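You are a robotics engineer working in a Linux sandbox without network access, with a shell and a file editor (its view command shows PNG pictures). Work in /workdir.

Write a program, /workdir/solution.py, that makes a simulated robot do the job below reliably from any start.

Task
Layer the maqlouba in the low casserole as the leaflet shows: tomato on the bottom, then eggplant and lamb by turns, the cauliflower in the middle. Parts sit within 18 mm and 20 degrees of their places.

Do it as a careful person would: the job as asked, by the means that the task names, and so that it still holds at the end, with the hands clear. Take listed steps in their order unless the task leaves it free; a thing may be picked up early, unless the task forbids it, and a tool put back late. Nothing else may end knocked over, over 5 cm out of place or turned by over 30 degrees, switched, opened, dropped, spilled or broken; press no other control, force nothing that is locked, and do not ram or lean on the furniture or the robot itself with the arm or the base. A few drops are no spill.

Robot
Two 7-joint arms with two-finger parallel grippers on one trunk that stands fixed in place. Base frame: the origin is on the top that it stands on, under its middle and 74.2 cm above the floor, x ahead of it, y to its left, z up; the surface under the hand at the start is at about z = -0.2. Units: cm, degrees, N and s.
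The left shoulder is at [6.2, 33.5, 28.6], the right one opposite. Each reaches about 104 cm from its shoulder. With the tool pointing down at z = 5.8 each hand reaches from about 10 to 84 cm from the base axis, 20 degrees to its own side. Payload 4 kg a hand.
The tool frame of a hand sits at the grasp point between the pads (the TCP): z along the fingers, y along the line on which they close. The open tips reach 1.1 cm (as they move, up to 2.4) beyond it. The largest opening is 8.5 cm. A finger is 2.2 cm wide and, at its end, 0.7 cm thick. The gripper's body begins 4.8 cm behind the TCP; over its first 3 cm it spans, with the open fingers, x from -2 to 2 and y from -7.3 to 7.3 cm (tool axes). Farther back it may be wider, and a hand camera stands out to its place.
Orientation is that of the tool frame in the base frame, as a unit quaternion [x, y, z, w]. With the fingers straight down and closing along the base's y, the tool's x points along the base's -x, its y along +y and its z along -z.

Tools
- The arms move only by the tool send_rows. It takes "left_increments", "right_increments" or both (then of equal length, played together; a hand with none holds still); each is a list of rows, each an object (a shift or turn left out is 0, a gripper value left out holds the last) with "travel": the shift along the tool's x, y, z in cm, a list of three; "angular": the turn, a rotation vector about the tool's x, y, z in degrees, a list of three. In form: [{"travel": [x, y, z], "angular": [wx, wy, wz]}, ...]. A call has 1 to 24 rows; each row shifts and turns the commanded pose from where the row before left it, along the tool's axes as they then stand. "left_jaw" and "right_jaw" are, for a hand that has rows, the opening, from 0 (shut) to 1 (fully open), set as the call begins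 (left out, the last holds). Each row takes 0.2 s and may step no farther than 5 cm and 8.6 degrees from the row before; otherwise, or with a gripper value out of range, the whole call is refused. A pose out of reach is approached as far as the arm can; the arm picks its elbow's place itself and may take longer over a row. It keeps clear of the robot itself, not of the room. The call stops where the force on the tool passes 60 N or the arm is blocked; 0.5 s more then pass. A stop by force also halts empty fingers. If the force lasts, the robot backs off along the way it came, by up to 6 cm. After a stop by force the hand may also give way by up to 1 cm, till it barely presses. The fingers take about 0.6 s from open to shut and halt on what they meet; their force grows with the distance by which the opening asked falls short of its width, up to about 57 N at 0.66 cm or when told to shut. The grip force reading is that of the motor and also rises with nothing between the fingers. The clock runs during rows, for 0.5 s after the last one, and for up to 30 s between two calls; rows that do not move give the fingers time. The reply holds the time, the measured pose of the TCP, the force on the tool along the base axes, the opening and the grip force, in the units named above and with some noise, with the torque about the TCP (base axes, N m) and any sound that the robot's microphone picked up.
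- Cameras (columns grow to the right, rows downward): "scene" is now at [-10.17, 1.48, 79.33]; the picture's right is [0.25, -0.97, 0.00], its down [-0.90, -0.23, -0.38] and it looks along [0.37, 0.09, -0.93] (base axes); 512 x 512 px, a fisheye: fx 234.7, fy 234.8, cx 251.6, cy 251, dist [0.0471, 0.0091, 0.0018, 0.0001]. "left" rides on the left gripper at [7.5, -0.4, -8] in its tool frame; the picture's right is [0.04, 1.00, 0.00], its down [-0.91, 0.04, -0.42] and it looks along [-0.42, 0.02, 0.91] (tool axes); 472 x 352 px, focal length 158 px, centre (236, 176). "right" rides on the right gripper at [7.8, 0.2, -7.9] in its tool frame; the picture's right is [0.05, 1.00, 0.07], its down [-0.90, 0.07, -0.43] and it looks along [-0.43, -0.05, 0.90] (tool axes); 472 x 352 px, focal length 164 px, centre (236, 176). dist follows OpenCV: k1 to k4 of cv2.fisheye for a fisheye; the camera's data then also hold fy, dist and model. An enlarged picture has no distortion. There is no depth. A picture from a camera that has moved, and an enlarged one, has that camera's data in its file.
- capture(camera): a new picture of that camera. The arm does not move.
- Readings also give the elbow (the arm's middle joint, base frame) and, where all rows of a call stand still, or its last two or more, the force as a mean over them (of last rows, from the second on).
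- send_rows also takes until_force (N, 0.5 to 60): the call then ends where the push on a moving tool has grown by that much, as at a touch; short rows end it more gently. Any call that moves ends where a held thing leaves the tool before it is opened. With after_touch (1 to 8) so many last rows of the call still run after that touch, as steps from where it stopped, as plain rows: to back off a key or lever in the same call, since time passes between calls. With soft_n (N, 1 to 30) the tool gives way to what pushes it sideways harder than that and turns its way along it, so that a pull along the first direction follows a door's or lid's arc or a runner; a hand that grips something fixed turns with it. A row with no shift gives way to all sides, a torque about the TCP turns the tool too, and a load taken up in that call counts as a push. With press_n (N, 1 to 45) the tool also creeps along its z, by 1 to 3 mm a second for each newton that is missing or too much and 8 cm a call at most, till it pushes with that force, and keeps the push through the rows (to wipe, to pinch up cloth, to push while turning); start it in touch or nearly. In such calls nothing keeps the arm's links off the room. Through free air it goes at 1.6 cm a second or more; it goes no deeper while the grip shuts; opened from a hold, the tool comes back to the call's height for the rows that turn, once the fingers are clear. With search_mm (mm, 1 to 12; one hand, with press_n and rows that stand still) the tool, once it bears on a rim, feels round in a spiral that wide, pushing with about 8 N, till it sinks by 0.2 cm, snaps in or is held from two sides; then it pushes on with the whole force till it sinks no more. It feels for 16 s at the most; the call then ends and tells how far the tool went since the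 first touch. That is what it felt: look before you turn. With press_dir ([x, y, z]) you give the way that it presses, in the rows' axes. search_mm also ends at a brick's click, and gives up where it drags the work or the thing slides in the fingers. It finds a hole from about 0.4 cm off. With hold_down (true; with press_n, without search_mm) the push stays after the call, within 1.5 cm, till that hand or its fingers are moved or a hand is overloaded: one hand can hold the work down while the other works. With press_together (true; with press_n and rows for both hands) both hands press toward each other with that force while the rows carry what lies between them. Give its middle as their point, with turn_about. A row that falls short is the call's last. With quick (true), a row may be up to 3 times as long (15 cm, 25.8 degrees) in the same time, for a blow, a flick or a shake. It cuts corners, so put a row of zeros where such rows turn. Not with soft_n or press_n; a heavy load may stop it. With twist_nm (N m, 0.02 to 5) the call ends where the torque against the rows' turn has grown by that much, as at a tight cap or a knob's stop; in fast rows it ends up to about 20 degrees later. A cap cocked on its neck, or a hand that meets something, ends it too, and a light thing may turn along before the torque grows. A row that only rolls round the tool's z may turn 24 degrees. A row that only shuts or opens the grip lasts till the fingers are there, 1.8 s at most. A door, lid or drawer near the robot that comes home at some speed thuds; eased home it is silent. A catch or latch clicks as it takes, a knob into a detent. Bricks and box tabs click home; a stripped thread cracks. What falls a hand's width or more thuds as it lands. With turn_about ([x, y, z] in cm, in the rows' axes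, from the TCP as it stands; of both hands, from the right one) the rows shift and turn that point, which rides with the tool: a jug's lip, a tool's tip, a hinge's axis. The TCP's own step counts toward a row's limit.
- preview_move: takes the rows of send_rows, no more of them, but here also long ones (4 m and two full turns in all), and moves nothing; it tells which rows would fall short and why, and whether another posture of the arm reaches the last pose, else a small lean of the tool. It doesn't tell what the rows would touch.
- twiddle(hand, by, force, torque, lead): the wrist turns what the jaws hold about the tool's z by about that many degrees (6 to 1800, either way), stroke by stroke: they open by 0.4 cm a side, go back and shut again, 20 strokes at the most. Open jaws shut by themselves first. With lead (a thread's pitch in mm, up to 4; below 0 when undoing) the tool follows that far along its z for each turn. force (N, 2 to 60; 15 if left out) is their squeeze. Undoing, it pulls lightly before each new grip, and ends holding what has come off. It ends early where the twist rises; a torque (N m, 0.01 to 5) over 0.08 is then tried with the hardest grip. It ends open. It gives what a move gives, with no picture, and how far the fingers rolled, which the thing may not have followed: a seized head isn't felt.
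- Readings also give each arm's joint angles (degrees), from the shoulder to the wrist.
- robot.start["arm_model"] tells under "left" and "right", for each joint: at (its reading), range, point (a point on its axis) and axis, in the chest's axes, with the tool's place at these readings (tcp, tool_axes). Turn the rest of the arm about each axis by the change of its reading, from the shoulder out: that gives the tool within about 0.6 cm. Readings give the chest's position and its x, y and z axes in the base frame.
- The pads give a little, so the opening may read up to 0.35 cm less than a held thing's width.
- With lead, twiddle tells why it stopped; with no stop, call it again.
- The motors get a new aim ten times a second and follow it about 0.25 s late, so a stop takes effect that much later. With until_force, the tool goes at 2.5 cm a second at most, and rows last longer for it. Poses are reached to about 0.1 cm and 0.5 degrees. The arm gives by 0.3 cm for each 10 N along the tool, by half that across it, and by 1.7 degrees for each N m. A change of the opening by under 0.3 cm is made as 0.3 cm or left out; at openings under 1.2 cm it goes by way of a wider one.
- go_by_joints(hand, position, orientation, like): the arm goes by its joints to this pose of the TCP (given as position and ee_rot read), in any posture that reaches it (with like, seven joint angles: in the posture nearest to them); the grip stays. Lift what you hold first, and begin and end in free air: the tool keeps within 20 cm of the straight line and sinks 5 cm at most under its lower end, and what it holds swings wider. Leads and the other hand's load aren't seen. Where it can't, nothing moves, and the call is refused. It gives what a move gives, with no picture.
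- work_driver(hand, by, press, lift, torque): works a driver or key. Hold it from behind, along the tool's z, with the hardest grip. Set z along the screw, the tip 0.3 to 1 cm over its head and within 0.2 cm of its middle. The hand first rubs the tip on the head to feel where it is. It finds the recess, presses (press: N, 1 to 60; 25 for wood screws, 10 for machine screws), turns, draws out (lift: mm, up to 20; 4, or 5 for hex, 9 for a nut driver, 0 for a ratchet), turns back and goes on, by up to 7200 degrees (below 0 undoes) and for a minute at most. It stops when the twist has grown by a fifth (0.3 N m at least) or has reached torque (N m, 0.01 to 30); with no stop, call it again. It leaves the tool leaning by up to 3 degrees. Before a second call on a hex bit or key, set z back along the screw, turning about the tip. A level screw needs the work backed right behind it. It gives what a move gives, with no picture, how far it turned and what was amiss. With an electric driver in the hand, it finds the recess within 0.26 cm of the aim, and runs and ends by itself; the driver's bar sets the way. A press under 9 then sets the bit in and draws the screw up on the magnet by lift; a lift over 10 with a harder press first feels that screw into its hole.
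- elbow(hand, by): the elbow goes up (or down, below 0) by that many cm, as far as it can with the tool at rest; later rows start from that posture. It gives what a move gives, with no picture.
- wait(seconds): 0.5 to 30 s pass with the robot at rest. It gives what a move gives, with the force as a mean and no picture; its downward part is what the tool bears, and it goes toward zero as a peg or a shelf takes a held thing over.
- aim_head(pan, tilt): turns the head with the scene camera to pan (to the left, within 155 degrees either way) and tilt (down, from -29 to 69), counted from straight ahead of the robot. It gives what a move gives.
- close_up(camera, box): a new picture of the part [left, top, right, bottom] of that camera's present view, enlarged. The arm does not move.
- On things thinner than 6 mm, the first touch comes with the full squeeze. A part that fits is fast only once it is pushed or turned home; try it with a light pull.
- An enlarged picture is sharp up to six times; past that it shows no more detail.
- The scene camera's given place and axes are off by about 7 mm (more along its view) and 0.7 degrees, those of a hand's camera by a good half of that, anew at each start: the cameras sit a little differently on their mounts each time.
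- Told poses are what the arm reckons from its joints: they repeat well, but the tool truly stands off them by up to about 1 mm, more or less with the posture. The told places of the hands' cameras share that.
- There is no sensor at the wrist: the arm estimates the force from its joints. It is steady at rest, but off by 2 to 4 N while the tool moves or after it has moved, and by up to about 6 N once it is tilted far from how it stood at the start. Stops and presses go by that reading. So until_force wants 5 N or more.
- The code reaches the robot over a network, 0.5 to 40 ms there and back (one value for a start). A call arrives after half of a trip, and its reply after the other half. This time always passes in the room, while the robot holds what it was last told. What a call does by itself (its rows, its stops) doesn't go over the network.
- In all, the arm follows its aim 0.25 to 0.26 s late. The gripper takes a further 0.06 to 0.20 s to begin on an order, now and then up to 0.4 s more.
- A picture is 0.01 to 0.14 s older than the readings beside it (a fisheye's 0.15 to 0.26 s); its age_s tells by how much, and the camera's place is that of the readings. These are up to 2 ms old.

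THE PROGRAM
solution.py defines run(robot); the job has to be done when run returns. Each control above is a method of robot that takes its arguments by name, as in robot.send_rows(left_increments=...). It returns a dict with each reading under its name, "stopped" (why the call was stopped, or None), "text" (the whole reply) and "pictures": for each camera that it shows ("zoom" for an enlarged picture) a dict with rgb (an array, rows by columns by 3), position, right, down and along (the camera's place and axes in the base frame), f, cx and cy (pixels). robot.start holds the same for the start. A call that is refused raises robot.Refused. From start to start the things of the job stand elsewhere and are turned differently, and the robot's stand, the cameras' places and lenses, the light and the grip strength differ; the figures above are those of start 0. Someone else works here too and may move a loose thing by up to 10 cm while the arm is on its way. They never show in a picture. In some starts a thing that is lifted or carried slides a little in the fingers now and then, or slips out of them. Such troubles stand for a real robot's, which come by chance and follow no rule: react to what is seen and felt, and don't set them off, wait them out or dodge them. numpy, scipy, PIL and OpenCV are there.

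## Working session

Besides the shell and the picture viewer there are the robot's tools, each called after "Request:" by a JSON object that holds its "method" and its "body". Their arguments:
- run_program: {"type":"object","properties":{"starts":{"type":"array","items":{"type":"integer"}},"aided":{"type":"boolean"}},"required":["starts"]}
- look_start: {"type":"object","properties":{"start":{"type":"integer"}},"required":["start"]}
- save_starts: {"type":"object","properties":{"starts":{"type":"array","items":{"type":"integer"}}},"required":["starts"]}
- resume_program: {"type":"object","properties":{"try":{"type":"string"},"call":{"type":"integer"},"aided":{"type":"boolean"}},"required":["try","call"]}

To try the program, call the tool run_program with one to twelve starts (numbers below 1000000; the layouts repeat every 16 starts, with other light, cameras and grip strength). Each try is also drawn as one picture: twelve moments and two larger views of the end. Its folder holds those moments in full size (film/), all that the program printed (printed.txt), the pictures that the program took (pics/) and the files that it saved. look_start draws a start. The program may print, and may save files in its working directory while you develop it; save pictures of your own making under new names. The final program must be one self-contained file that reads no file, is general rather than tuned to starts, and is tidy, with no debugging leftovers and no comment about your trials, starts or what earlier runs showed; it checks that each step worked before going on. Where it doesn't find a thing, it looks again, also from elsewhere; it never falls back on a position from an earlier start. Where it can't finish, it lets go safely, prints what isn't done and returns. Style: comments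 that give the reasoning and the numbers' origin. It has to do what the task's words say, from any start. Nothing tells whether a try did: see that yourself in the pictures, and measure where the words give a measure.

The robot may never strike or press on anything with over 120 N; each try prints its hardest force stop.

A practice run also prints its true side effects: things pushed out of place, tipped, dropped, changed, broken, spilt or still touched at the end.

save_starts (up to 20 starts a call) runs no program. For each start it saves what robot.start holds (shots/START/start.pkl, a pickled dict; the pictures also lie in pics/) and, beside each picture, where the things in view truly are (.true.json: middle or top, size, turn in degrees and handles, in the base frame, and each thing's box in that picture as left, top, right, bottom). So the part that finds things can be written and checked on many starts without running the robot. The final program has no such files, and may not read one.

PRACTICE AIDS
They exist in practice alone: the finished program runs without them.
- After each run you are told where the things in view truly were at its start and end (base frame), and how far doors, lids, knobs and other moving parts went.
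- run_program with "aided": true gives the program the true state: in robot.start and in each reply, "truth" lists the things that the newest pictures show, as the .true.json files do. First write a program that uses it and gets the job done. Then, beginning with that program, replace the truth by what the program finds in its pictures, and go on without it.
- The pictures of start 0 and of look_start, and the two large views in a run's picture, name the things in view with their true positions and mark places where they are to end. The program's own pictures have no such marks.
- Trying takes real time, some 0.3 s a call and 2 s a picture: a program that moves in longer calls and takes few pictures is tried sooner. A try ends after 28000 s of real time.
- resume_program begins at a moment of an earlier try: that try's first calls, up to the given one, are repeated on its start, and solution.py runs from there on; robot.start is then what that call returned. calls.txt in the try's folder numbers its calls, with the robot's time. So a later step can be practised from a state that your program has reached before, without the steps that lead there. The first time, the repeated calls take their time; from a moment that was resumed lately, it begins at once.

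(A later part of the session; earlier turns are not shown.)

```bash
cd /workdir && cat src/c_world.py
```

```text
# --------------------------------------------------------------------------------------------
# What is known of the table, and how much room a pose has on it
# --------------------------------------------------------------------------------------------
BLOCKED = 100.0         # costs from here on mean that a pose can't be used


@dataclass(eq=False)
class Piece:
    """A piece of food. Its axes run along its length, its width and its thickness."""
    kind: str
    scale: float
    centre: np.ndarray
    axes: np.ndarray = field(default_factory=lambda: np.eye(3))
    measured: bool = False      # whether its pose comes from close views
    score: float = 1.0          # how well its outline was seen
    tone: np.ndarray = None     # its brightness and colour
    fallen: bool = False        # whether it came to lie here by slipping from the fingers
    ledge: np.ndarray = None    # the way from its middle to a board's edge, if one is near

    @property
    def size(self):
        return self.scale * np.array(SIZES[self.kind])

    @property
    def tilt(self):
        return angle_between(self.axes[:, 2], UP)

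    def reach(self, directions):
        """How far it reaches from its middle along directions."""
        return self.scale * np.max(directions @ self.axes @ surface(self.kind).T, axis=-1)

    def moved(self, shift, axes):
        return replace(self, centre=shift + axes @ self.centre, axes=axes @ self.axes)

    def distance(self, points):
        local = np.abs((points - self.centre) @ self.axes)
        half = self.size / 2
        if self.kind != 'lamb':
            sideways = norm(local[..., :2]) - half[0]
        elif self.measured:
            sideways = np.max(local[..., :2] - half[:2], axis=-1)
        else:
            sideways = norm(local[..., :2]) - 1.1 * half[0]     # its turn isn't known
        # Heights are known better than outlines, so room above counts fourfold.
        over = local[..., 2] - half[2]
        return prism_distance(sideways, np.maximum(over, 4 * over))


@dataclass
class Pot:
    rim: np.ndarray         # the middle of the rim
    scale: float
    far_handle: float       # its bearing

    @property
    def table(self):
        return self.rim[2] - POT_HEIGHT * self.scale

    @property
    def floor(self):
        return self.rim - POT_DEPTH * self.scale * UP

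    def holds(self, point):
        return level_distance(point, self.rim) < RIM_RADIUS * self.scale

    def places(self):
        """The pieces as they are to lie, each with the number of its step."""
        places = []
        for step, (kind, share, bearings) in enumerate(STEPS):
            height = SIZES[kind][2] / 2 + (kind != 'tomato') * SIZES['tomato'][2]
            for outward in self.far_handle + np.array(bearings, float):
                offset = self.scale * (share * RIM_RADIUS * heading(outward) + height * UP)
                places.append((step, Piece(kind, self.scale, self.floor + offset,
                                           turn_about(UP, outward - 90), measured=True)))
        return places

    def distance(self, points, solid=True):
        local = np.abs((points - self.rim) @ turn_about(UP, self.far_handle)) / self.scale
        over = (points[..., 2] - self.rim[2]) / self.scale
        outside = norm(local[..., :2]) - RIM_RADIUS
        wall = outside if solid else np.maximum(outside, -outside - RIM_WIDTH)
        handle = np.maximum(local[..., 0] - HANDLE_REACH, local[..., 1] - HANDLE_HALF_WIDTH)
        # The handles lie within 2.5 cm under the rim.
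        handle = prism_distance(np.maximum(handle, -outside), np.maximum(over, -over - 2.5))
        return self.scale * np.minimum(prism_distance(wall, over), handle)


@dataclass
class Leaflet:
    foot: np.ndarray        # the middle of its lower edge
    backward: float         # the bearing in which it leans

    def local(self, points):
        """Coordinates backward, to the left and upward from the foot."""
        return (points - self.foot) @ turn_about(UP, self.backward)

    def on_sheet(self, right, up):
        lean = np.radians(LEAFLET_LEAN)
        local = np.stack([up * np.sin(lean), -right, up * np.cos(lean)], axis=-1)
        return self.foot + local @ turn_about(UP, self.backward).T

    def distance(self, points):
        back, left, up = np.moveaxis(self.local(points), -1, 0)
        lean = np.radians(LEAFLET_LEAN)
        wedge = np.maximum.reduce([up * np.sin(lean) - back * np.cos(lean), back - LEAFLET_DEPTH,
                                   up - LEAFLET_LENGTH * np.cos(lean)])
        return prism_distance(wedge, np.abs(left) - LEAFLET_WIDTH / 2)


def prism_distance(a, b):
    """The signed distance from a solid, given those along two directions at right angles."""
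    return np.hypot(np.maximum(a, 0), np.maximum(b, 0)) + np.minimum(np.maximum(a, b), 0)


def tightness(value, least, ample):
    """A cost that is 0 for an ample value, 1 for the least acceptable one, and blocks beyond."""
    shortfall = np.maximum((ample - value) / (ample - least), 0)
    return shortfall ** 2 * np.where(shortfall > 1, BLOCKED, 1)


def hand_balls(arm, opening):
    """The hand as balls (x, y, z, radius) in the tool frame, measured on pictures of it."""
    half, tip = opening / 2, tip_reach(opening)
    pad = [(x, half + y, tip - back, 0) for x in (-1.1, 0, 1.1) for y in (0, 0.7)
           for back in (0, 1.2, 2.5)]
    backing = [(x, half + 1.3, tip - back, 0) for x in (-0.7, 0.7) for back in (0.6, 1.6, 2.8)]
    knuckle = [(x, half + 0.9, tip - 4.5, 0.8) for x in (-0.7, 0.7)]
    link = [ball for x in (-0.4, 0.4)
            for ball in np.linspace((x, half + 2.4, tip - 5.0, 0.7), (x, 6.1, -8.2, 0.7), 5)]
    body = [(0, 2, -6.8, 2), (0, 2, -8.6, 2.2), (2.7, 2.7, -10, 0), (-5.3, 1.6, -8.4, 0),
            (-5.3, 1.6, -12, 0), (6.3, 3, -15, 1.7)]
    side = np.array([*pad, *backing, *knuckle, *link, *body])
    wrist = [(0, 0, -z, 4.2) for z in (13, 17, 21, 25)] + [(0, 0, -arm.hand, 5.5)]
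    camera = [(*(arm.mount.position - 1.7 * arm.mount.axes[:, 2]), 2.1)]
    return np.vstack([side, side * [1, -1, 1, 1], wrist, camera])


def segment_distance(points, a, b):
    share = np.clip(dot(points - a, b - a) / dot(b - a, b - a), 0, 1)
    return norm(points - a - share[..., None] * (b - a))


class World:
    """The things on the table as last seen, and the choice of poses and paths among them."""

    def __init__(self, arms, pot, leaflet):
        self.arms, self.pot, self.leaflet = arms, pot, leaflet
        self.outside = []       # pieces outside the casserole, sure and unsure ones
        self.inside = []        # pieces in the casserole, in their places or not
        self.clearings = []     # flat, free spots from which pieces were taken
        self.failed = []        # (arm, position, axes) of poses at which something went wrong
        # Walls aren't looked for. The leaflet stands square to the table, and the stretch to its
        # left and right in which things have been seen is taken as free.
        self.free = [0.0, 0.0]
        for arm in arms:
            self.note_free(arm.shoulder, 8.0)

    def note_free(self, point, radius=0.0):
        left = self.leaflet.local(point)[1]
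        self.free = [min(self.free[0], left - radius), max(self.free[1], left + radius)]

    def depth_in_free(self, points):
        back, left, _ = np.moveaxis(self.leaflet.local(points), -1, 0)
        return np.minimum.reduce([left - self.free[0], self.free[1] - left,
                                  LEAFLET_DEPTH - 5 - back])

    def other(self, arm):
        return self.arms[1 - self.arms.index(arm)]

    def travel_height(self, arm):
        """The TCP's least height on the way: what hangs under it clears the rim by 2 cm."""
        return self.pot.rim[2] + (3.5 if arm.held is None else 5.5)

    def frame_distance(self, points):
        """From the robot's fixed parts: the mast with its foot and plate, and the arms' columns."""
        from_mast, height = norm(points[..., :2]), points[..., 2]
        parts = [from_mast - 2.5, prism_distance(from_mast - 4.8, height - 10),
                 prism_distance(from_mast - 7.0, np.abs(height - 13) - 3)]
        parts += [segment_distance(points, at_height(arm.shoulder, 0), arm.shoulder)
                  - np.interp(height, (15, 24), (4.8, 7)) for arm in self.arms]
        return np.minimum.reduce(parts)

    def sight_clearance(self, point, cameras):
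        """How far the lines of sight to a point pass from the big things that could hide it."""
        lines = point + np.linspace(0.03, 0.8, 25)[:, None] * (cameras - point)[..., None, :]
        return np.minimum.reduce([self.frame_distance(lines), self.leaflet.distance(lines),
                                  self.pot.distance(lines, solid=False)]).min(axis=-1)

    @staticmethod
    def strain(arm, position, axes):
        """The cost of poses for the joints. The elbow's range lets the wrist be 24.3 to 73.5 cm
        from the shoulder; near a stop or with a straight wrist the elbow would swing out."""
        wrist, _, twist, bend, roll = arm.posture(position, axes)
        span = norm(wrist - arm.shoulder)
        return (tightness(span, 26.5, 31) + tightness(span, 72.5, 67)
                + tightness(level_distance(wrist, arm.shoulder), 14, 20)
                + tightness(np.abs(twist), 100, 60) + tightness(bend, 113, 100)
                + 0.5 * tightness(bend, 5, 15) + tightness(np.abs(roll), 160, 95))

    def cost(self, arm, position, axes, opening, held=None, target=None, passing=False):
        """The cost of each of many poses. The fingers may carry `held` (given in the tool frame);
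        `target` is no obstacle. A hand that is only passing stays out of the casserole and
        farther from things."""
        total = self.strain(arm, position, axes)
        usable = passing | (total < BLOCKED)
        position, axes = position[usable], axes[usable]
        balls = hand_balls(arm, opening)
        if held is not None:
            edge = heading(np.arange(0.0, 360, 45)) * (held.size - held.size[2]) / 2
            balls = np.vstack([balls, np.column_stack(
                [held.centre + edge @ held.axes.T, np.full(8, held.size[2] / 2)])])
        points = position[:, None] + balls[:, :3] @ np.swapaxes(axes, 1, 2)
        wrist, elbow = arm.posture(position, axes)[:2]
        forearm = np.stack([wrist + share * (elbow - wrist) for share in (0.25, 0.5)], axis=1)
        points = np.concatenate([points, forearm], axis=1)
        radii = np.append(balls[:, 3], [4.5, 4.5])
        # Only fingertips at work may go lower than the boards' tops.
        at_work = np.append(balls[:, 2] > -2.0, [False, False]) & (not passing)
        height = points[..., 2] - self.pot.table

        def gap(distances):
            return np.min(distances - radii, axis=1)

        other = self.other(arm)
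        joints = [other.position, *other.posture(other.position, other.axes)[:2], other.shoulder]
        robot = [segment_distance(points, a, b) - radius
                 for a, b, radius in zip(joints, joints[1:], (10, 7, 7))]
        extra = 1.0 if passing else 0.0
        cost = (tightness(gap(self.pot.distance(points, passing)), 0.3 + extra, 1.3 + 2 * extra)
                + 2 * tightness(gap(self.leaflet.distance(points)), 1.2, 4.0)
                + tightness(gap(np.minimum.reduce([*robot, self.frame_distance(points)])), 1.5, 4.5)
                + tightness(gap(height + np.where(at_work, 1.0, -BOARD_THICKNESS)), 0.8, 1.1))
        for piece in self.outside + self.inside:
            near = norm(position - piece.centre) < 20
            if piece is not target and near.any() and (piece.measured or piece.score > SURE_SPOT):
                least, ample = (-0.15, 0.6) if piece.measured else (-0.5, 1.3)
                cost[near] += tightness(gap(piece.distance(points[near])),
                                        least + extra, ample + extra)
        # A wall may stand a hand's width beyond the outermost piece, and a sill or shelf may
        # jut from it, so the wrist should rather not lean out.
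        room = gap(self.depth_in_free(points) + np.interp(height, (12, 18), (5, 1)))
        total[usable] += cost + (np.minimum(room, 0) / 2.5) ** 2
        return total

    def distrust(self, arm, position, axes):
        """A cost for poses like those that failed, so that the next try is a different one."""
        cost = np.zeros(len(position))
        for failed_arm, failed_position, failed_axes in self.failed:
            if failed_arm is arm:
                alike = dot(axes[:, :, 1], failed_axes[:, 1])
                cost += ((level_distance(position, failed_position) < 3)
                         * (2 * alike ** 4 + 0.5 * np.maximum(alike, 0)))
        return cost

    def route(self, arm, position, axes):
        """The cheapest of some paths to a pose: direct, or higher, nearer or farther round."""
        start, goal = arm.polar(), arm.to_polar(position, axes)
        paths = [[start, goal]]
        for inward, height in zip(*grid((0, 7, 15, -7), (0, 16, 22, 33))):
            bends = np.array([0.9 * start + 0.1 * goal, 0.1 * start + 0.9 * goal])
            bends[:, 0] -= inward
            bends[:, 2] = max(height, start[2], goal[2])
            paths.append([start, *bends, goal])
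        passable = []
        for corners in paths:
            poses = arm.curve(corners)
            costs = self.cost(arm, *map(np.array, zip(*poses)),
                              FULL_OPENING if arm.held is None else arm.opening, arm.held,
                              passing=True)
            worse = costs.max() - max(costs[0], costs[-1])
            if worse < 0.2 and costs.max() < BLOCKED:
                return poses
            if worse < BLOCKED / 3:
                passable.append((costs.sum() + 0.05 * len(poses), poses))
        if not passable:
            raise NoPath('no path is free')
        return min(passable, key=lambda path: path[0])[1]

    def viewpoints(self, arm, point, height, unlike=()):
        """A few poses, best first, that put the camera about `height` over a point and a little
        beside it, far from the camera places `unlike`."""
        level = bearing(point - arm.shoulder)
        roll, lean, offset, side = grid(around(120, 30), (-45, -30, -15, 0, 15, 30),
                                        (6, 9, 13), np.arange(0, 360, 30))
        axes = (turn_about(heading(level + 90), lean) @ turn_about(UP, level + roll)
                @ FINGERS_DOWN)
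        camera = point + height * UP + offset[:, None] * heading(level + side)
        position = camera - axes @ arm.mount.position
        # The fingertips come into the picture 35 degrees from the tool's z, and the picture ends
        # 22 degrees on the other side; the point needs some 12 degrees of room round it.
        sight = np.einsum('ni,nij->nj', point - camera, axes)
        toward_fingers = np.degrees(np.arctan2(-sight[:, 0], sight[:, 2]))
        sideways = np.degrees(np.arctan2(np.abs(sight[:, 1]), sight[:, 2]))
        cost = (tightness(toward_fingers, 25, 16) + tightness(toward_fingers, -8, 6)
                + tightness(sideways, 38, 25))
        for earlier in unlike:
            cost += tightness(norm(camera - earlier), 0.35 * height, 0.75 * height)
        keep = cost < BLOCKED
        cost = (0.5 * cost + (lean / 60) ** 2 + (offset / 30) ** 2)[keep]
        position, axes = position[keep], axes[keep]
        cost += (self.cost(arm, position, axes, FULL_OPENING, passing=True)
                 + np.minimum(self.sight_clearance(point, camera[keep]) - 2.5, 0) ** 2 / 2
                 + np.abs(arm.posture(position, axes)[4] - arm.polar()[5]) / 300
                 + self.distrust(arm, position, axes))
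        return [(position[i], axes[i]) for i in np.argsort(cost)[:6] if cost[i] < BLOCKED]

    def over_pot(self, arm, roll, rim):
        """A pose in whose tool frame the rim's middle lies at `rim`."""
        level = bearing(self.pot.rim - arm.shoulder)
        lean = around(45, 5.0)
        axes = (turn_about(heading(level + 90), lean) @ turn_about(UP, level + roll)
                @ FINGERS_DOWN)
        position = self.pot.rim - axes @ rim
        cost = self.cost(arm, position, axes, FULL_OPENING, passing=True) + (lean / 40) ** 2
        if cost.min() >= BLOCKED:
            raise NoPath("the hand can't look down on the casserole")
        return position[np.argmin(cost)], axes[np.argmin(cost)]

    def resting_pose(self, arm, point):
        """A roomy pose that leaves the casserole and a point to the other arm; of nearly equal
        ones, that in which the arm is already."""
        distance, direction, roll = grid((19, 24, 30), around(90, 10), (-45, 0, 45))
        level = np.zeros_like(roll)
        position, axes = arm.from_polar(
            np.column_stack([distance, direction, level + 24, level, level, roll]))
        apart = np.minimum(*(segment_distance(*(at_height(each, 0) for each in
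                                                (position, work, self.other(arm).shoulder)))
                             for work in (self.pot.rim, point)))
        cost = (self.cost(arm, position, axes, FULL_OPENING, passing=True)
                + (np.minimum(apart - 38, 0) / 10) ** 2 + (np.abs(direction) + np.abs(roll)) / 500
                + self.distrust(arm, position, axes) + 0.5 * (norm(position - arm.position) > 1))
        return position[np.argmin(cost)], axes[np.argmin(cost)]
```

```bash
cd /workdir && cat src/f_plan.py
```

```text
# --------------------------------------------------------------------------------------------
# Planning: what is to be moved next, how to grip it and how to lay it down
# --------------------------------------------------------------------------------------------
# How far under a piece's width the jaws are told to close. Each such step adds some 4 N, so the
# grip stays under the 7 N at which soft food keeps a dent. Lumpy pieces may need several steps.
SQUEEZE = {'tomato': 0.55, 'eggplant': 0.29, 'lamb': 0.14, 'cauliflower': 0.16}
LIFT = 4.0          # the first way off its seat goes along a piece's own axis
DETOUR = 5.0        # the cost of putting a piece down outside to grip it anew


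@dataclass
class Grasp:
    cost: float
    position: np.ndarray
    axes: np.ndarray
    upward: np.ndarray      # the normal of the face that the piece lies on
    width: float
    opening: float
    held: Piece             # the piece in the tool frame


@dataclass
class Release:
    cost: float
    position: np.ndarray
    axes: np.ndarray


def in_place(piece, place):
    """The task allows 1.8 cm and 20 degrees; the rest of that is left for errors of measurement.
    Slices are alike on both faces, and only the lamb has a length."""
    turned = np.abs(wrap(angle_between(piece.axes.T, place.axes.T), 180))
    tilt = turned[2] if piece.kind in SLICE_PROFILES else piece.tilt
    return (piece.kind == place.kind and not piece.fallen and tilt < 15
            and norm(piece.centre - place.centre) < 1.3
            and (piece.kind != 'lamb' or turned[0] < 15))


def lies_on(upper, lower):
    return (upper.centre[2] > lower.centre[2] + 0.4
            and level_distance(upper.centre, lower.centre) < (upper.size[1] + lower.size[1]) / 2)


def open_places(world):
    return [(step, place) for step, place in world.pot.places()
            if not any(in_place(piece, place) for piece in world.inside)]


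def next_places(world):
    """The open places of the leaflet's first unfinished step."""
    places = open_places(world)
    return [place for step, place in places if step == places[0][0]]


def in_the_way(world):
    """The topmost piece in the casserole that is out of place or lies on one that is, or None."""
    strays = [piece for piece in world.inside
              if not any(in_place(piece, place) for _, place in world.pot.places())]
    return max((piece for piece in world.inside
                if any(piece is stray or lies_on(piece, stray) for stray in strays)),
               key=lambda piece: piece.centre[2], default=None)


def plan_release(world, arm, held, width, source=None):
    """The cheapest pose at which to let go of a piece: over one of the next places, or else over
    a clearing. `source` is where the piece lies now, if it hasn't been taken yet."""
    targets = [(0.0, place, (0, 180) if held.kind == 'lamb' else np.arange(0, 360, 15))
               for place in next_places(world) if place.kind == held.kind]
    # One regrip turns a chunk by at most a quarter, so it may have to rest on a side first.
    for tip in LAMB_RESTS[:3 if held.kind == 'lamb' else 1]:
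        lying = replace(held, axes=turn(tip))
        for clearing in sorted(world.clearings, key=lambda point: effort(arm, point))[:3]:
            targets.append((DETOUR * (1 + 2 * any(tip)) + 3 * effort(arm, clearing),
                            replace(lying, centre=clearing + lying.reach(-UP) * UP),
                            np.arange(0, 360, 30)))
    best = Release(BLOCKED, None, None)
    for detour, target, spins in targets:
        if detour >= best.cost:
            continue
        # A piece may be let go a little tilted or off its place if that gives the hand room. On a
        # clearing the floret may be tilted more: from up to 48 degrees it falls on its cut face.
        leeway = 60 if detour and held.kind == 'cauliflower' else 20
        spin, slack, offset = grid(spins, around(leeway, 10.0), around(0.6, 0.3))
        axes = (turn_about(UP, spin) @ target.axes @ held.axes.T
                @ turn_about(np.array([0, 1, 0]), slack))
        position = (target.centre + offset[:, None] * unit(at_height(target.axes[:, 1], 0))
                    - axes @ held.centre)
        # The piece ends on the surface, unless the pads would touch that first.
        down = -axes[:, 2]
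        pads = tip_reach(width) * down[:, 2] + np.abs(down[:, :2]) @ [PAD_HALF_WIDTH, width / 2]
        position[:, 2] = (target.centre[2] - target.reach(-UP)
                          + np.maximum(down @ held.centre + held.reach(down), pads + 0.1))
        cost = (detour + leeway / 7 * (slack / leeway) ** 2 + (offset / 0.6) ** 2 + (1 - down[:, 2])
                + world.cost(arm, position, axes, width + 0.6, held, source)
                + world.strain(arm, at_height(position, world.travel_height(arm)), axes) / 2
                + world.distrust(arm, position, axes))
        if source is None:      # of nearly equal poses, the nearest
            cost += (level_distance(position, arm.position) / 60
                     + norm(turn_vector(arm.axes.T @ axes)) / 300)
        i = np.argmin(cost)
        if cost[i] < best.cost:
            best = Release(cost[i], position[i], axes[i])
    return best


def grasps(world, arm, piece, skew):
    """For each way of holding a piece, the grasp with most room. The jaws of a piece that isn't
    round from above are turned by `skew` from the best directions."""
    standing = np.argmax(np.abs(piece.axes[2])) if piece.kind == 'lamb' else 2
    upward = piece.axes[:, standing] * np.sign(piece.axes[2, standing])
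    height = piece.size[standing]
    if piece.kind == 'lamb':
        sides = (turn_about(upward, skew) @ piece.axes).T
        widths = np.maximum(piece.size, piece.reach(sides) + piece.reach(-sides))
        ways = [(sign * sides[[i]], widths[i])
                for i in range(3) if i != standing for sign in (1, -1)]
        upward = UP if standing != 2 and angle_between(upward, UP) < 14 else upward
    elif piece.kind == 'cauliflower' and piece.tilt > 90:
        # It is righted about the line on which the jaws close, as the hand leans farthest so.
        hinge = heading(bearing(np.cross(UP, upward)) + skew)
        ways, upward = [(sign * hinge[None], piece.size[0]) for sign in (1, -1)], UP
    else:
        ways = [] if skew else [(heading(np.arange(0.0, 360, 10)) @ piece.axes.T, piece.size[0])]
    # How high over the piece's underside the pads end, and the cost of that choice.
    gaps = {'lamb': ((0.7, 0), (1.6, 0.7)), 'cauliflower': ((0.45, 0),)}.get(piece.kind,
                                                                            ((0.2, 0),))
    for (closing, width), (gap, shallow), tilt in product(ways, gaps, around(45, 7.5)):
        across = unit(np.cross(upward, closing))
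        closing = np.cross(across, upward)
        axes = (np.stack([across, closing, np.cross(across, closing)], axis=-1)
                @ turn([0, tilt, 0]))
        # A tilted pad stands on a corner. Its cross-section at the height of the grip is centred
        # on the piece.
        rise, slope = max(height / 2 - gap, 0.6), np.radians(abs(tilt) + 1e-6)
        middle = min(rise / np.tan(2 * slope),
                     PAD_HALF_WIDTH / np.cos(slope) - rise * np.tan(slope))
        side = 1 if tilt >= 0 else -1
        position = (piece.centre + (gap - height / 2) * upward
                    + side * (PAD_HALF_WIDTH * axes[..., 0] - middle * across)
                    - tip_reach(width - 0.5) * axes[..., 2])
        above = at_height(position + LIFT * upward, world.travel_height(arm))
        common = (shallow + (tilt / 30) ** 2 + world.distrust(arm, position, axes)
                  + world.cost(arm, above, axes, width + 1.8, target=piece) / 2
                  + 6 * closing[:, 2] ** 2)
        options = []
        for opening, narrow in ((width + 1.8, 0), (width + 0.9, 0.6)):
            cost = common + narrow + world.cost(arm, position, axes, opening, target=piece)
            if piece.ledge is not None and gap < BOARD_THICKNESS:
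                finger = np.abs(unit(piece.ledge) @ axes)[:, :2] @ [1.5, opening / 2 + 1.3]
                cost += np.clip(finger + 0.3 - norm(piece.ledge), 0, 1) * 3
            i = np.argmin(cost)
            options.append(Grasp(cost[i], position[i], axes[i], upward, width, opening,
                                 piece.moved(-position[i] @ axes[i], axes[i].T)))
        yield min(options, key=lambda grasp: grasp.cost)


def plan_grasp(world, arm, piece):
    """The grasp for which taking the piece and laying it down cost least together, or None."""
    best, least = None, BLOCKED
    for skew in (0, 15, -15, 30, -30, 45):
        awry = np.sqrt(abs(skew))       # such a grip may turn the piece, so it is a late resort
        if awry >= least:
            break
        for grasp in sorted(grasps(world, arm, piece, skew), key=lambda each: each.cost):
            if awry + grasp.cost >= least:
                break
            release = plan_release(world, arm, grasp.held, grasp.width, piece)
            if awry + grasp.cost + release.cost < least:
                best, least = grasp, awry + grasp.cost + release.cost
    return best


def effort(arm, point):
    """Roughly how awkward a point is for an arm; it works best some 45 cm from its foot."""
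    return ((level_distance(point, arm.shoulder) - 45) / 25) ** 2
```

```bash
cd /workdir && cat src/g_job.py
```

```text
# --------------------------------------------------------------------------------------------
# The job
# --------------------------------------------------------------------------------------------
class Job:
    def __init__(self, robot):
        self.robot = robot
        self.arms = [Arm(robot, side) for side in ('left', 'right')]
        self.world = None
        self.busy = None        # the arm that worked last
        self.empty = []         # points at which a close look found nothing
        self.prepared = False
        self.searches = 0
        self.setbacks = 0       # since a piece last came to its place

    # ---- moving --------------------------------------------------------------------------

    def travel(self, arm, position, axes):
        """Go to a pose over the things on the table; empty fingers open on the way."""
        clear = self.world.travel_height(arm)
        if arm.position[2] < clear - 1.5:
            arm.go(arm.line(at_height(arm.position, clear)))
        try:
            arm.go(self.world.route(arm, position, axes),
                   FULL_OPENING if arm.held is None else None)
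        except Setback:
            self.world.failed.append((arm, position, axes))
            raise
        finally:
            arm.raise_elbow()

    def rest(self, arm, point):
        """Take an arm out of the way of work at a point and at the casserole."""
        position, axes = self.world.resting_pose(arm, point)
        if norm(position - arm.position) > 1:
            self.travel(arm, position, axes)

    def use(self, arm, point):
        self.rest(self.world.other(arm), point)
        self.busy = arm
        return arm

    def bother(self, arm, point):
        """The effort of bringing something from a point, more for each failure there."""
        failures = sum(each is arm and level_distance(position, point) < 8
                       for each, position, _ in self.world.failed)
        return effort(arm, point) + effort(arm, self.world.pot.rim) / 2 + 0.6 * failures

    def arm_for(self, point):
        return self.use(min(self.arms, key=lambda arm: self.bother(arm, point)
                            - 0.3 * (arm is self.busy)), point)

    def fold(self, arm):
        """Draw a hand in and up, where it hides little and looks down on the arm's own foot. It
        comes straight in before it swings, since a wall may be near."""
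        distance, direction = arm.polar()[:2]
        arm.go(arm.curve([arm.polar(), [min(distance, 36), direction, 33, 0, 0, 0]]))
        arm.raise_elbow()
        arm.go(arm.curve([arm.polar(), [18, direction, 47, 0, 0, 0], [18, 0, 47, 0, 0, 0]]))

    # ---- looking -------------------------------------------------------------------------

    def overlook(self):
        """Fold the arms; return the casserole and the leaflet as the head sees them, and enlarged
        views of the table with their middles."""
        for arm in self.arms:
            self.fold(arm)
        for pan, tilt in ((-10, 60), (25, 50), (-45, 50)):
            self.robot.aim_head(pan=pan, tilt=tilt)
            scene = View.of(self.robot.capture(camera='scene')['pictures']['scene'])
            # The search covers what both arms reach, on the top that the robot stands on.
            pot, seen = find_rim(scene, Pot(np.array([40, 0, POT_DEPTH]), 0.97, 0), 40, 0.12)
            leaflet, read = find_leaflet(scene, pot)
            if min(seen, read) > 0.35:
                break
        else:
            raise Setback("the casserole and the leaflet aren't seen")
        tiles = []
        for back, left in product((-19, 17), (-40, 0, 40)):
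            middle = at_height(pot.rim, 0) + turn_about(UP, leaflet.backward) @ [back, left, 0]
            reply = self.robot.close_up(camera='scene', box=scene.box_round(circle(middle, 25)))
            tiles.append((View.of(reply['pictures']['zoom']), middle))
        # The hands see what the mast and the arms' columns hide from the head.
        hidden = [(arm, np.array([13, np.sign(arm.shoulder[1]) * out, 0]))
                  for arm in self.arms for out in (12, 52)]
        return pot, leaflet, tiles, [(arm.view(circle(at, 22)), at) for arm, at in hidden]

    def take_stock(self, seen_pot, leaflet, head_tiles, hand_tiles):
        """Find the food in the views from `overlook`."""
        world = self.world
        # The head camera's error shows at the casserole, unless that has been moved since.
        error = world.pot.rim - seen_pot.rim
        error *= norm(error) < 4
        world.leaflet = replace(leaflet, foot=leaflet.foot + error)
        world.outside, self.empty = [], []
        for view, middle in head_tiles:
            self.note_spots(replace(view, position=view.position + error), middle, 25)
        for view, middle in hand_tiles:
            self.note_spots(view, middle, 22)

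    def note_spots(self, view, middle, span):
        """Add what a view shows outside the casserole to the known pieces."""
        world = self.world
        spots = [piece for piece in
                 spot(view, at_height(middle, world.pot.table + 2), span, world.pot.scale)
                 if world.sight_clearance(piece.centre, view.position) > -1.5
                 and world.pot.distance(piece.centre) > 0
                 and world.leaflet.distance(piece.centre) > 0
                 and world.leaflet.local(piece.centre)[0] < LEAFLET_DEPTH
                 and all(level_distance(piece.centre, point) > 2 for point in self.empty)]
        for piece in spots:
            if piece.score > SURE_SPOT:
                world.note_free(piece.centre)
        world.outside = distinct(world.outside + spots)
        world.clearings = [point for point in world.clearings if all(
            level_distance(piece.centre, point) > 6 for piece in spots if piece.score > SURE_SPOT)]
        return spots

    def look(self, arm, point, earlier=(), height=19.0):
        """A view down on a point from another side than the earlier ones."""
        for pose in self.world.viewpoints(arm, point, height, [view.position for view in earlier]):
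            try:
                self.travel(arm, *pose)
            except NoPath:
                continue
            return arm.view(circle(point, 0.55 * height))
        self.world.failed.append((arm, point, np.zeros((3, 3))))
        raise Setback("the hand can't look at a place")

    def inspect(self, arm, guess):
        """Measure a piece outside the casserole and its neighbours. If it isn't there, look over
        the surroundings for it and return None."""
        world = self.world
        point = at_height(guess.centre, world.pot.table + 2)
        views = [self.look(arm, point)]
        for _ in range(2):
            views.append(self.look(arm, point, views))
            world.outside = [piece for piece in world.outside
                             if level_distance(piece.centre, point) > 3.2]
            spots = [piece for view in views for piece in self.note_spots(view, point, 11)]
            gauge = Gauge(views, point)
            found = []
            for piece in distinct(spots):
                same = [each.centre for each in spots if norm(each.centre - piece.centre) < 3.2]
                if len(same) > 1:
                    found.append(gauge.identify(replace(piece, centre=np.mean(same, axis=0))))
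            found = distinct(filter(None, found))
            world.outside = found + [
                old for old in world.outside
                if all(level_distance(old.centre, new.centre) > 3.2 for new in found)]
            for piece in found:
                if level_distance(piece.centre, point) < 3.2:
                    piece.ledge = gauge.ledge(piece, world.pot.table + BOARD_THICKNESS)
                    return piece
            if guess.score < SURE_SPOT:
                break
        world.outside = [piece for piece in world.outside
                         if level_distance(piece.centre, point) > 3.2]
        self.empty.append(point)
        if guess.score > SURE_SPOT:
            self.note_spots(self.look(arm, point, height=34), point, 20)
        return None

    def review(self, arm):
        """Measure all that should be in the casserole."""
        world = self.world
        middle = world.pot.floor + 2 * UP
        views = [self.look(arm, middle, height=22)]
        for _ in range(2):
            views.append(self.look(arm, middle, views, height=22))
            found, missing = recognise(world.inside, views, world.pot)
            places = [place for _, place in world.pot.places()]
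            if not missing and all(any(in_place(piece, place) for place in places)
                                   for piece in found):
                break
            if len(views) == 2 and self.locate_pot(arm):
                return
        world.inside = found
        if missing:
            self.note_spots(self.look(arm, middle, height=40), middle, 25)

    def locate_pot(self, arm):
        """Measure the casserole anew; return whether it has moved. What is in it went along."""
        world, old = self.world, self.world.pot
        self.travel(arm, *world.over_pot(arm, 0, (0, 0, 26)))
        new, _ = fit_rim([arm.view()], old, height_doubt=0.001, camera_doubt=0.001)
        if norm(new.rim - old.rim) < 0.3 and abs(new.far_handle - old.far_handle) < 2.5:
            return False
        world.pot = replace(new, scale=old.scale)
        axes = turn_about(UP, new.far_handle - old.far_handle)
        world.inside = [replace(piece.moved(new.rim - axes @ old.rim, axes), measured=False)
                        for piece in world.inside]
        return True

    def calibrate(self, arm):
        """Find the error of a hand camera's mounting, and with it the casserole. Views with the
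        hand turned, shifted and lowered give all but the height; a touch of the floor adds that."""
        world = self.world
        views = []
        for roll, rim in ((0, (0, 0, 28)), (-90, (3, 0, 19)), (0, (3, 12, 19)), (90, (3, 0, 19)),
                          (0, (3, -12, 19)), (0, (5, 0, 14))):
            with suppress(NoPath):
                self.travel(arm, *world.over_pot(arm, roll, rim))
                views.append(arm.told_view(circle(world.pot.rim, 17)))
        if len(views) < 3:
            raise Setback("the hand can't look at the casserole from enough sides")
        world.pot, _ = fit_rim(views, world.pot, height_doubt=1.0, camera_doubt=0.4)
        floor, axes = world.pot.floor, arm.axes
        self.travel(arm, at_height(floor, world.travel_height(arm) + 1), axes)
        arm.go(arm.line(floor + (tip_reach(2.0) + 1.8) * UP), opening=2.0)
        if not arm.feel_way_to(arm.position - 3.5 * UP):
            raise Setback("the casserole's floor isn't felt")
        position, axes = arm.measured_pose()
        felt = position[2] - np.abs(axes[2]) @ [PAD_HALF_WIDTH, 0, tip_reach(arm.opening)]
        world.pot, arm.camera_error = fit_rim(
            views, replace(world.pot, rim=world.pot.rim + (felt - floor[2]) * UP),
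            height_doubt=0.02, camera_doubt=0.4)

    def search(self):
        """Look for missing food: by turns from the head, and with the hands all over the table."""
        world = self.world
        self.searches += 1
        if self.searches % 2:
            for arm in self.arms:
                self.rest(arm, world.pot.rim)
            self.take_stock(*self.overlook())
            return
        for left, back in product((-42, -14, 14, 42), (-25, -5, 15)):
            point = world.pot.floor + turn_about(UP, world.leaflet.backward) @ [back, left, 0]
            if world.frame_distance(point) > 3:
                with suppress(Setback):
                    self.note_spots(self.look(self.arm_for(point), point, height=34), point, 20)

    # ---- handling ------------------------------------------------------------------------

    def pick(self, arm, piece):
        world = self.world
        grasp = plan_grasp(world, arm, piece)
        if grasp is None:
            world.failed.append((arm, piece.centre, np.zeros((3, 3))))
            raise Setback(f'no grasp of the {piece.kind} has room')
        near = grasp.position + LIFT * grasp.upward
        self.travel(arm, at_height(near, max(near[2], world.travel_height(arm))), grasp.axes)
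        try:
            arm.go(arm.line(near), grasp.opening)
            gauge = Gauge([arm.view(circle(piece.centre, 6))], piece.centre)
            seen = gauge.refine(piece, (1, 1, 0.01), (0.1, 0.1, 0.1))
            if norm(seen.centre - piece.centre) > 0.5 or seen.score < 0.6 * FITS[piece.kind]:
                raise Setback(f"the {piece.kind} isn't where it was")
            if arm.feel_way_to(grasp.position) > 0.3:
                raise Setback(f'a finger met something beside the {piece.kind}')
        except Setback:
            world.failed.append((arm, grasp.position, grasp.axes))
            piece.measured = False
            arm.follow(arm.line(near))
            raise
        lumpy = piece.kind not in SLICE_PROFILES
        arm.grip(grasp.width, SQUEEZE[piece.kind], 7 if lumpy else 1)
        arm.held = replace(grasp.held, fallen=False)
        arm.held_width = arm.opening + 0.15 if lumpy else grasp.width
        if piece in world.inside:
            world.inside.remove(piece)
        else:
            world.outside.remove(piece)
            if piece.ledge is None and angle_between(grasp.upward, UP) < 5:
                world.clearings.append(piece.centre - piece.reach(-UP) * UP)
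        arm.go(arm.line(near, step=1.0))

    def check_grip(self, arm):
        """See how the piece sits in the fingers, which it may have slid in or slipped out of."""
        world, held = self.world, arm.held
        where = held.moved(arm.position, arm.axes)
        view = arm.view(circle(where.centre, 4.5))
        view = replace(view, position=(view.position - arm.position) @ arm.axes,
                       axes=arm.axes.T @ view.axes)
        seen = find_in_hand(view, held, arm.opening / arm.held_width)
        # The pads' edges alone give an outline some support, and a tomato may press very lightly.
        if arm.grip_force > IDLE_FORCE or (convincing(seen) and seen.score > 0.45):
            arm.held = seen if convincing(seen) else held
            return
        arm.held = None
        arm.set_jaws(FULL_OPENING if arm.position[2] > world.pot.rim[2] else arm.held_width + 0.6)
        fallen = replace(where, centre=at_height(where.centre, world.pot.table + 2),
                         axes=np.eye(3), measured=False, score=1.0, fallen=True)
        (world.inside if world.pot.holds(fallen.centre) else world.outside).append(fallen)
        raise Setback(f"the {held.kind} isn't in the fingers")

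    def lay_down(self, arm):
        world = self.world
        height = world.travel_height(arm)
        if arm.position[2] < height - 1.5:
            arm.go(arm.line(at_height(arm.position, height)))
        for _ in range(4):
            self.check_grip(arm)
            release = plan_release(world, arm, arm.held, arm.held_width)
            if release.position is None:
                raise Setback(f'there is no room to lay the {arm.held.kind} down')
            above = at_height(release.position, height)
            if norm(above - arm.position) > 2 or norm(turn_vector(arm.axes.T @ release.axes)) > 20:
                self.travel(arm, above, release.axes)
            elif (not world.pot.holds(above) or stands_still(arm.view(), world.pot)
                  or not self.locate_pot(arm)):
                break
        else:
            raise Setback(f'the {arm.held.kind} or the casserole keeps moving')
        arm.go(arm.line(above, release.axes))
        arm.go(arm.line(release.position + 3 * UP))
        if arm.feel_way_to(release.position) > max(0.7, arm.held.size[2] / 3):
            world.failed.append((arm, release.position, release.axes))
            raise Setback(f'the {arm.held.kind} met something on its way down')
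        laid = replace(arm.held.moved(arm.position, arm.axes), measured=False, score=1.0)
        arm.set_jaws(arm.held_width + 0.6)
        arm.held = None
        (world.inside if world.pot.holds(laid.centre) else world.outside).append(laid)
        arm.go(arm.line(above, step=1.5))

    # ---- the order of things -------------------------------------------------------------

    def prepare(self):
        pot, leaflet, *tiles = self.overlook()
        self.world = World(self.arms, replace(pot, far_handle=leaflet.backward), leaflet)
        self.take_stock(pot, leaflet, *tiles)       # roughly, to learn where the table is free
        for arm in self.arms:
            self.calibrate(self.use(arm, pot.rim))
        self.take_stock(pot, leaflet, *tiles)
        self.prepared = True

    def likeliest(self, kind):
        """The piece outside that is surest to be of a kind and easiest to bring, or None."""
        def rank(piece):
            doubt = 0 if piece.kind == kind else 2 + min(unlikeness(kind, piece.tone), 9) / 3
            return (doubt + 4 * (not piece.measured and piece.score < SURE_SPOT) - piece.score
                    + min(self.bother(arm, piece.centre) for arm in self.arms))

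        def possible(piece):
            if piece.kind == kind or piece.measured:
                return piece.kind == kind
            # Glare makes slices look pale, like the floret.
            return piece.kind == 'cauliflower' or unlikeness(piece.kind, piece.tone) > 2

        return min((piece for piece in self.world.outside
                    if possible(piece) and self.world.depth_in_free(piece.centre) > -10),
                   key=rank, default=None)

    def step(self):
        """Do the next thing; return whether the job is done."""
        world = self.world
        holding = [arm for arm in self.arms if arm.held is not None]
        if not self.prepared:
            self.prepare()
        elif holding:
            self.lay_down(holding[0])
        elif not all(piece.measured for piece in world.inside):
            self.review(self.use(self.busy, world.pot.rim) if self.setbacks < 2
                        else self.arm_for(world.pot.rim))
        elif stray := in_the_way(world):
            self.pick(self.arm_for(stray.centre), stray)
        elif places := next_places(world):
            guess = self.likeliest(places[0].kind)
            if guess is None:
                # It may also have fallen into the casserole unseen.
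                world.inside.append(replace(places[0], measured=False, fallen=True))
                self.search()
                raise Setback(f'no more {places[0].kind} was in sight')
            arm = self.arm_for(guess.centre)
            piece = self.inspect(arm, guess)
            if piece is not None and piece.kind == places[0].kind:
                self.pick(arm, piece)
        else:
            return True
        return False

    def work(self):
        """Step on until the job is done or many steps have brought it no further."""
        fewest, idle = np.inf, 0
        while idle < 40 and self.setbacks < 14:
            try:
                if self.step():
                    return
            except Setback as setback:
                print(f'Trying again: {setback}.')
                self.setbacks += 1
            idle += 1
            if self.prepared and len(open_places(self.world)) < fewest:
                fewest, idle, self.setbacks = len(open_places(self.world)), 0, 0

    def wind_up(self):
        """Put down what is still held, take the hands away and tell what isn't done."""
        if self.world is None:
            print('Not done: nothing has been laid.')
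            return
        for arm in self.arms:
            with suppress(Setback, self.robot.Refused):
                if arm.held is not None:
                    arm.feel_way_to(at_height(arm.position, self.world.pot.table))
                    arm.set_jaws(arm.held_width + 0.6)
                    arm.held = None
                self.rest(arm, self.world.pot.rim)
        for step, place in open_places(self.world):
            print(f'Not done: step {step + 2} of the leaflet lacks a piece of {place.kind}.')


def run(robot):
    job = Job(robot)
    try:
        job.work()
    except robot.Refused as refusal:
        print(f'Stopping: {refusal}')
    job.wind_up()
```

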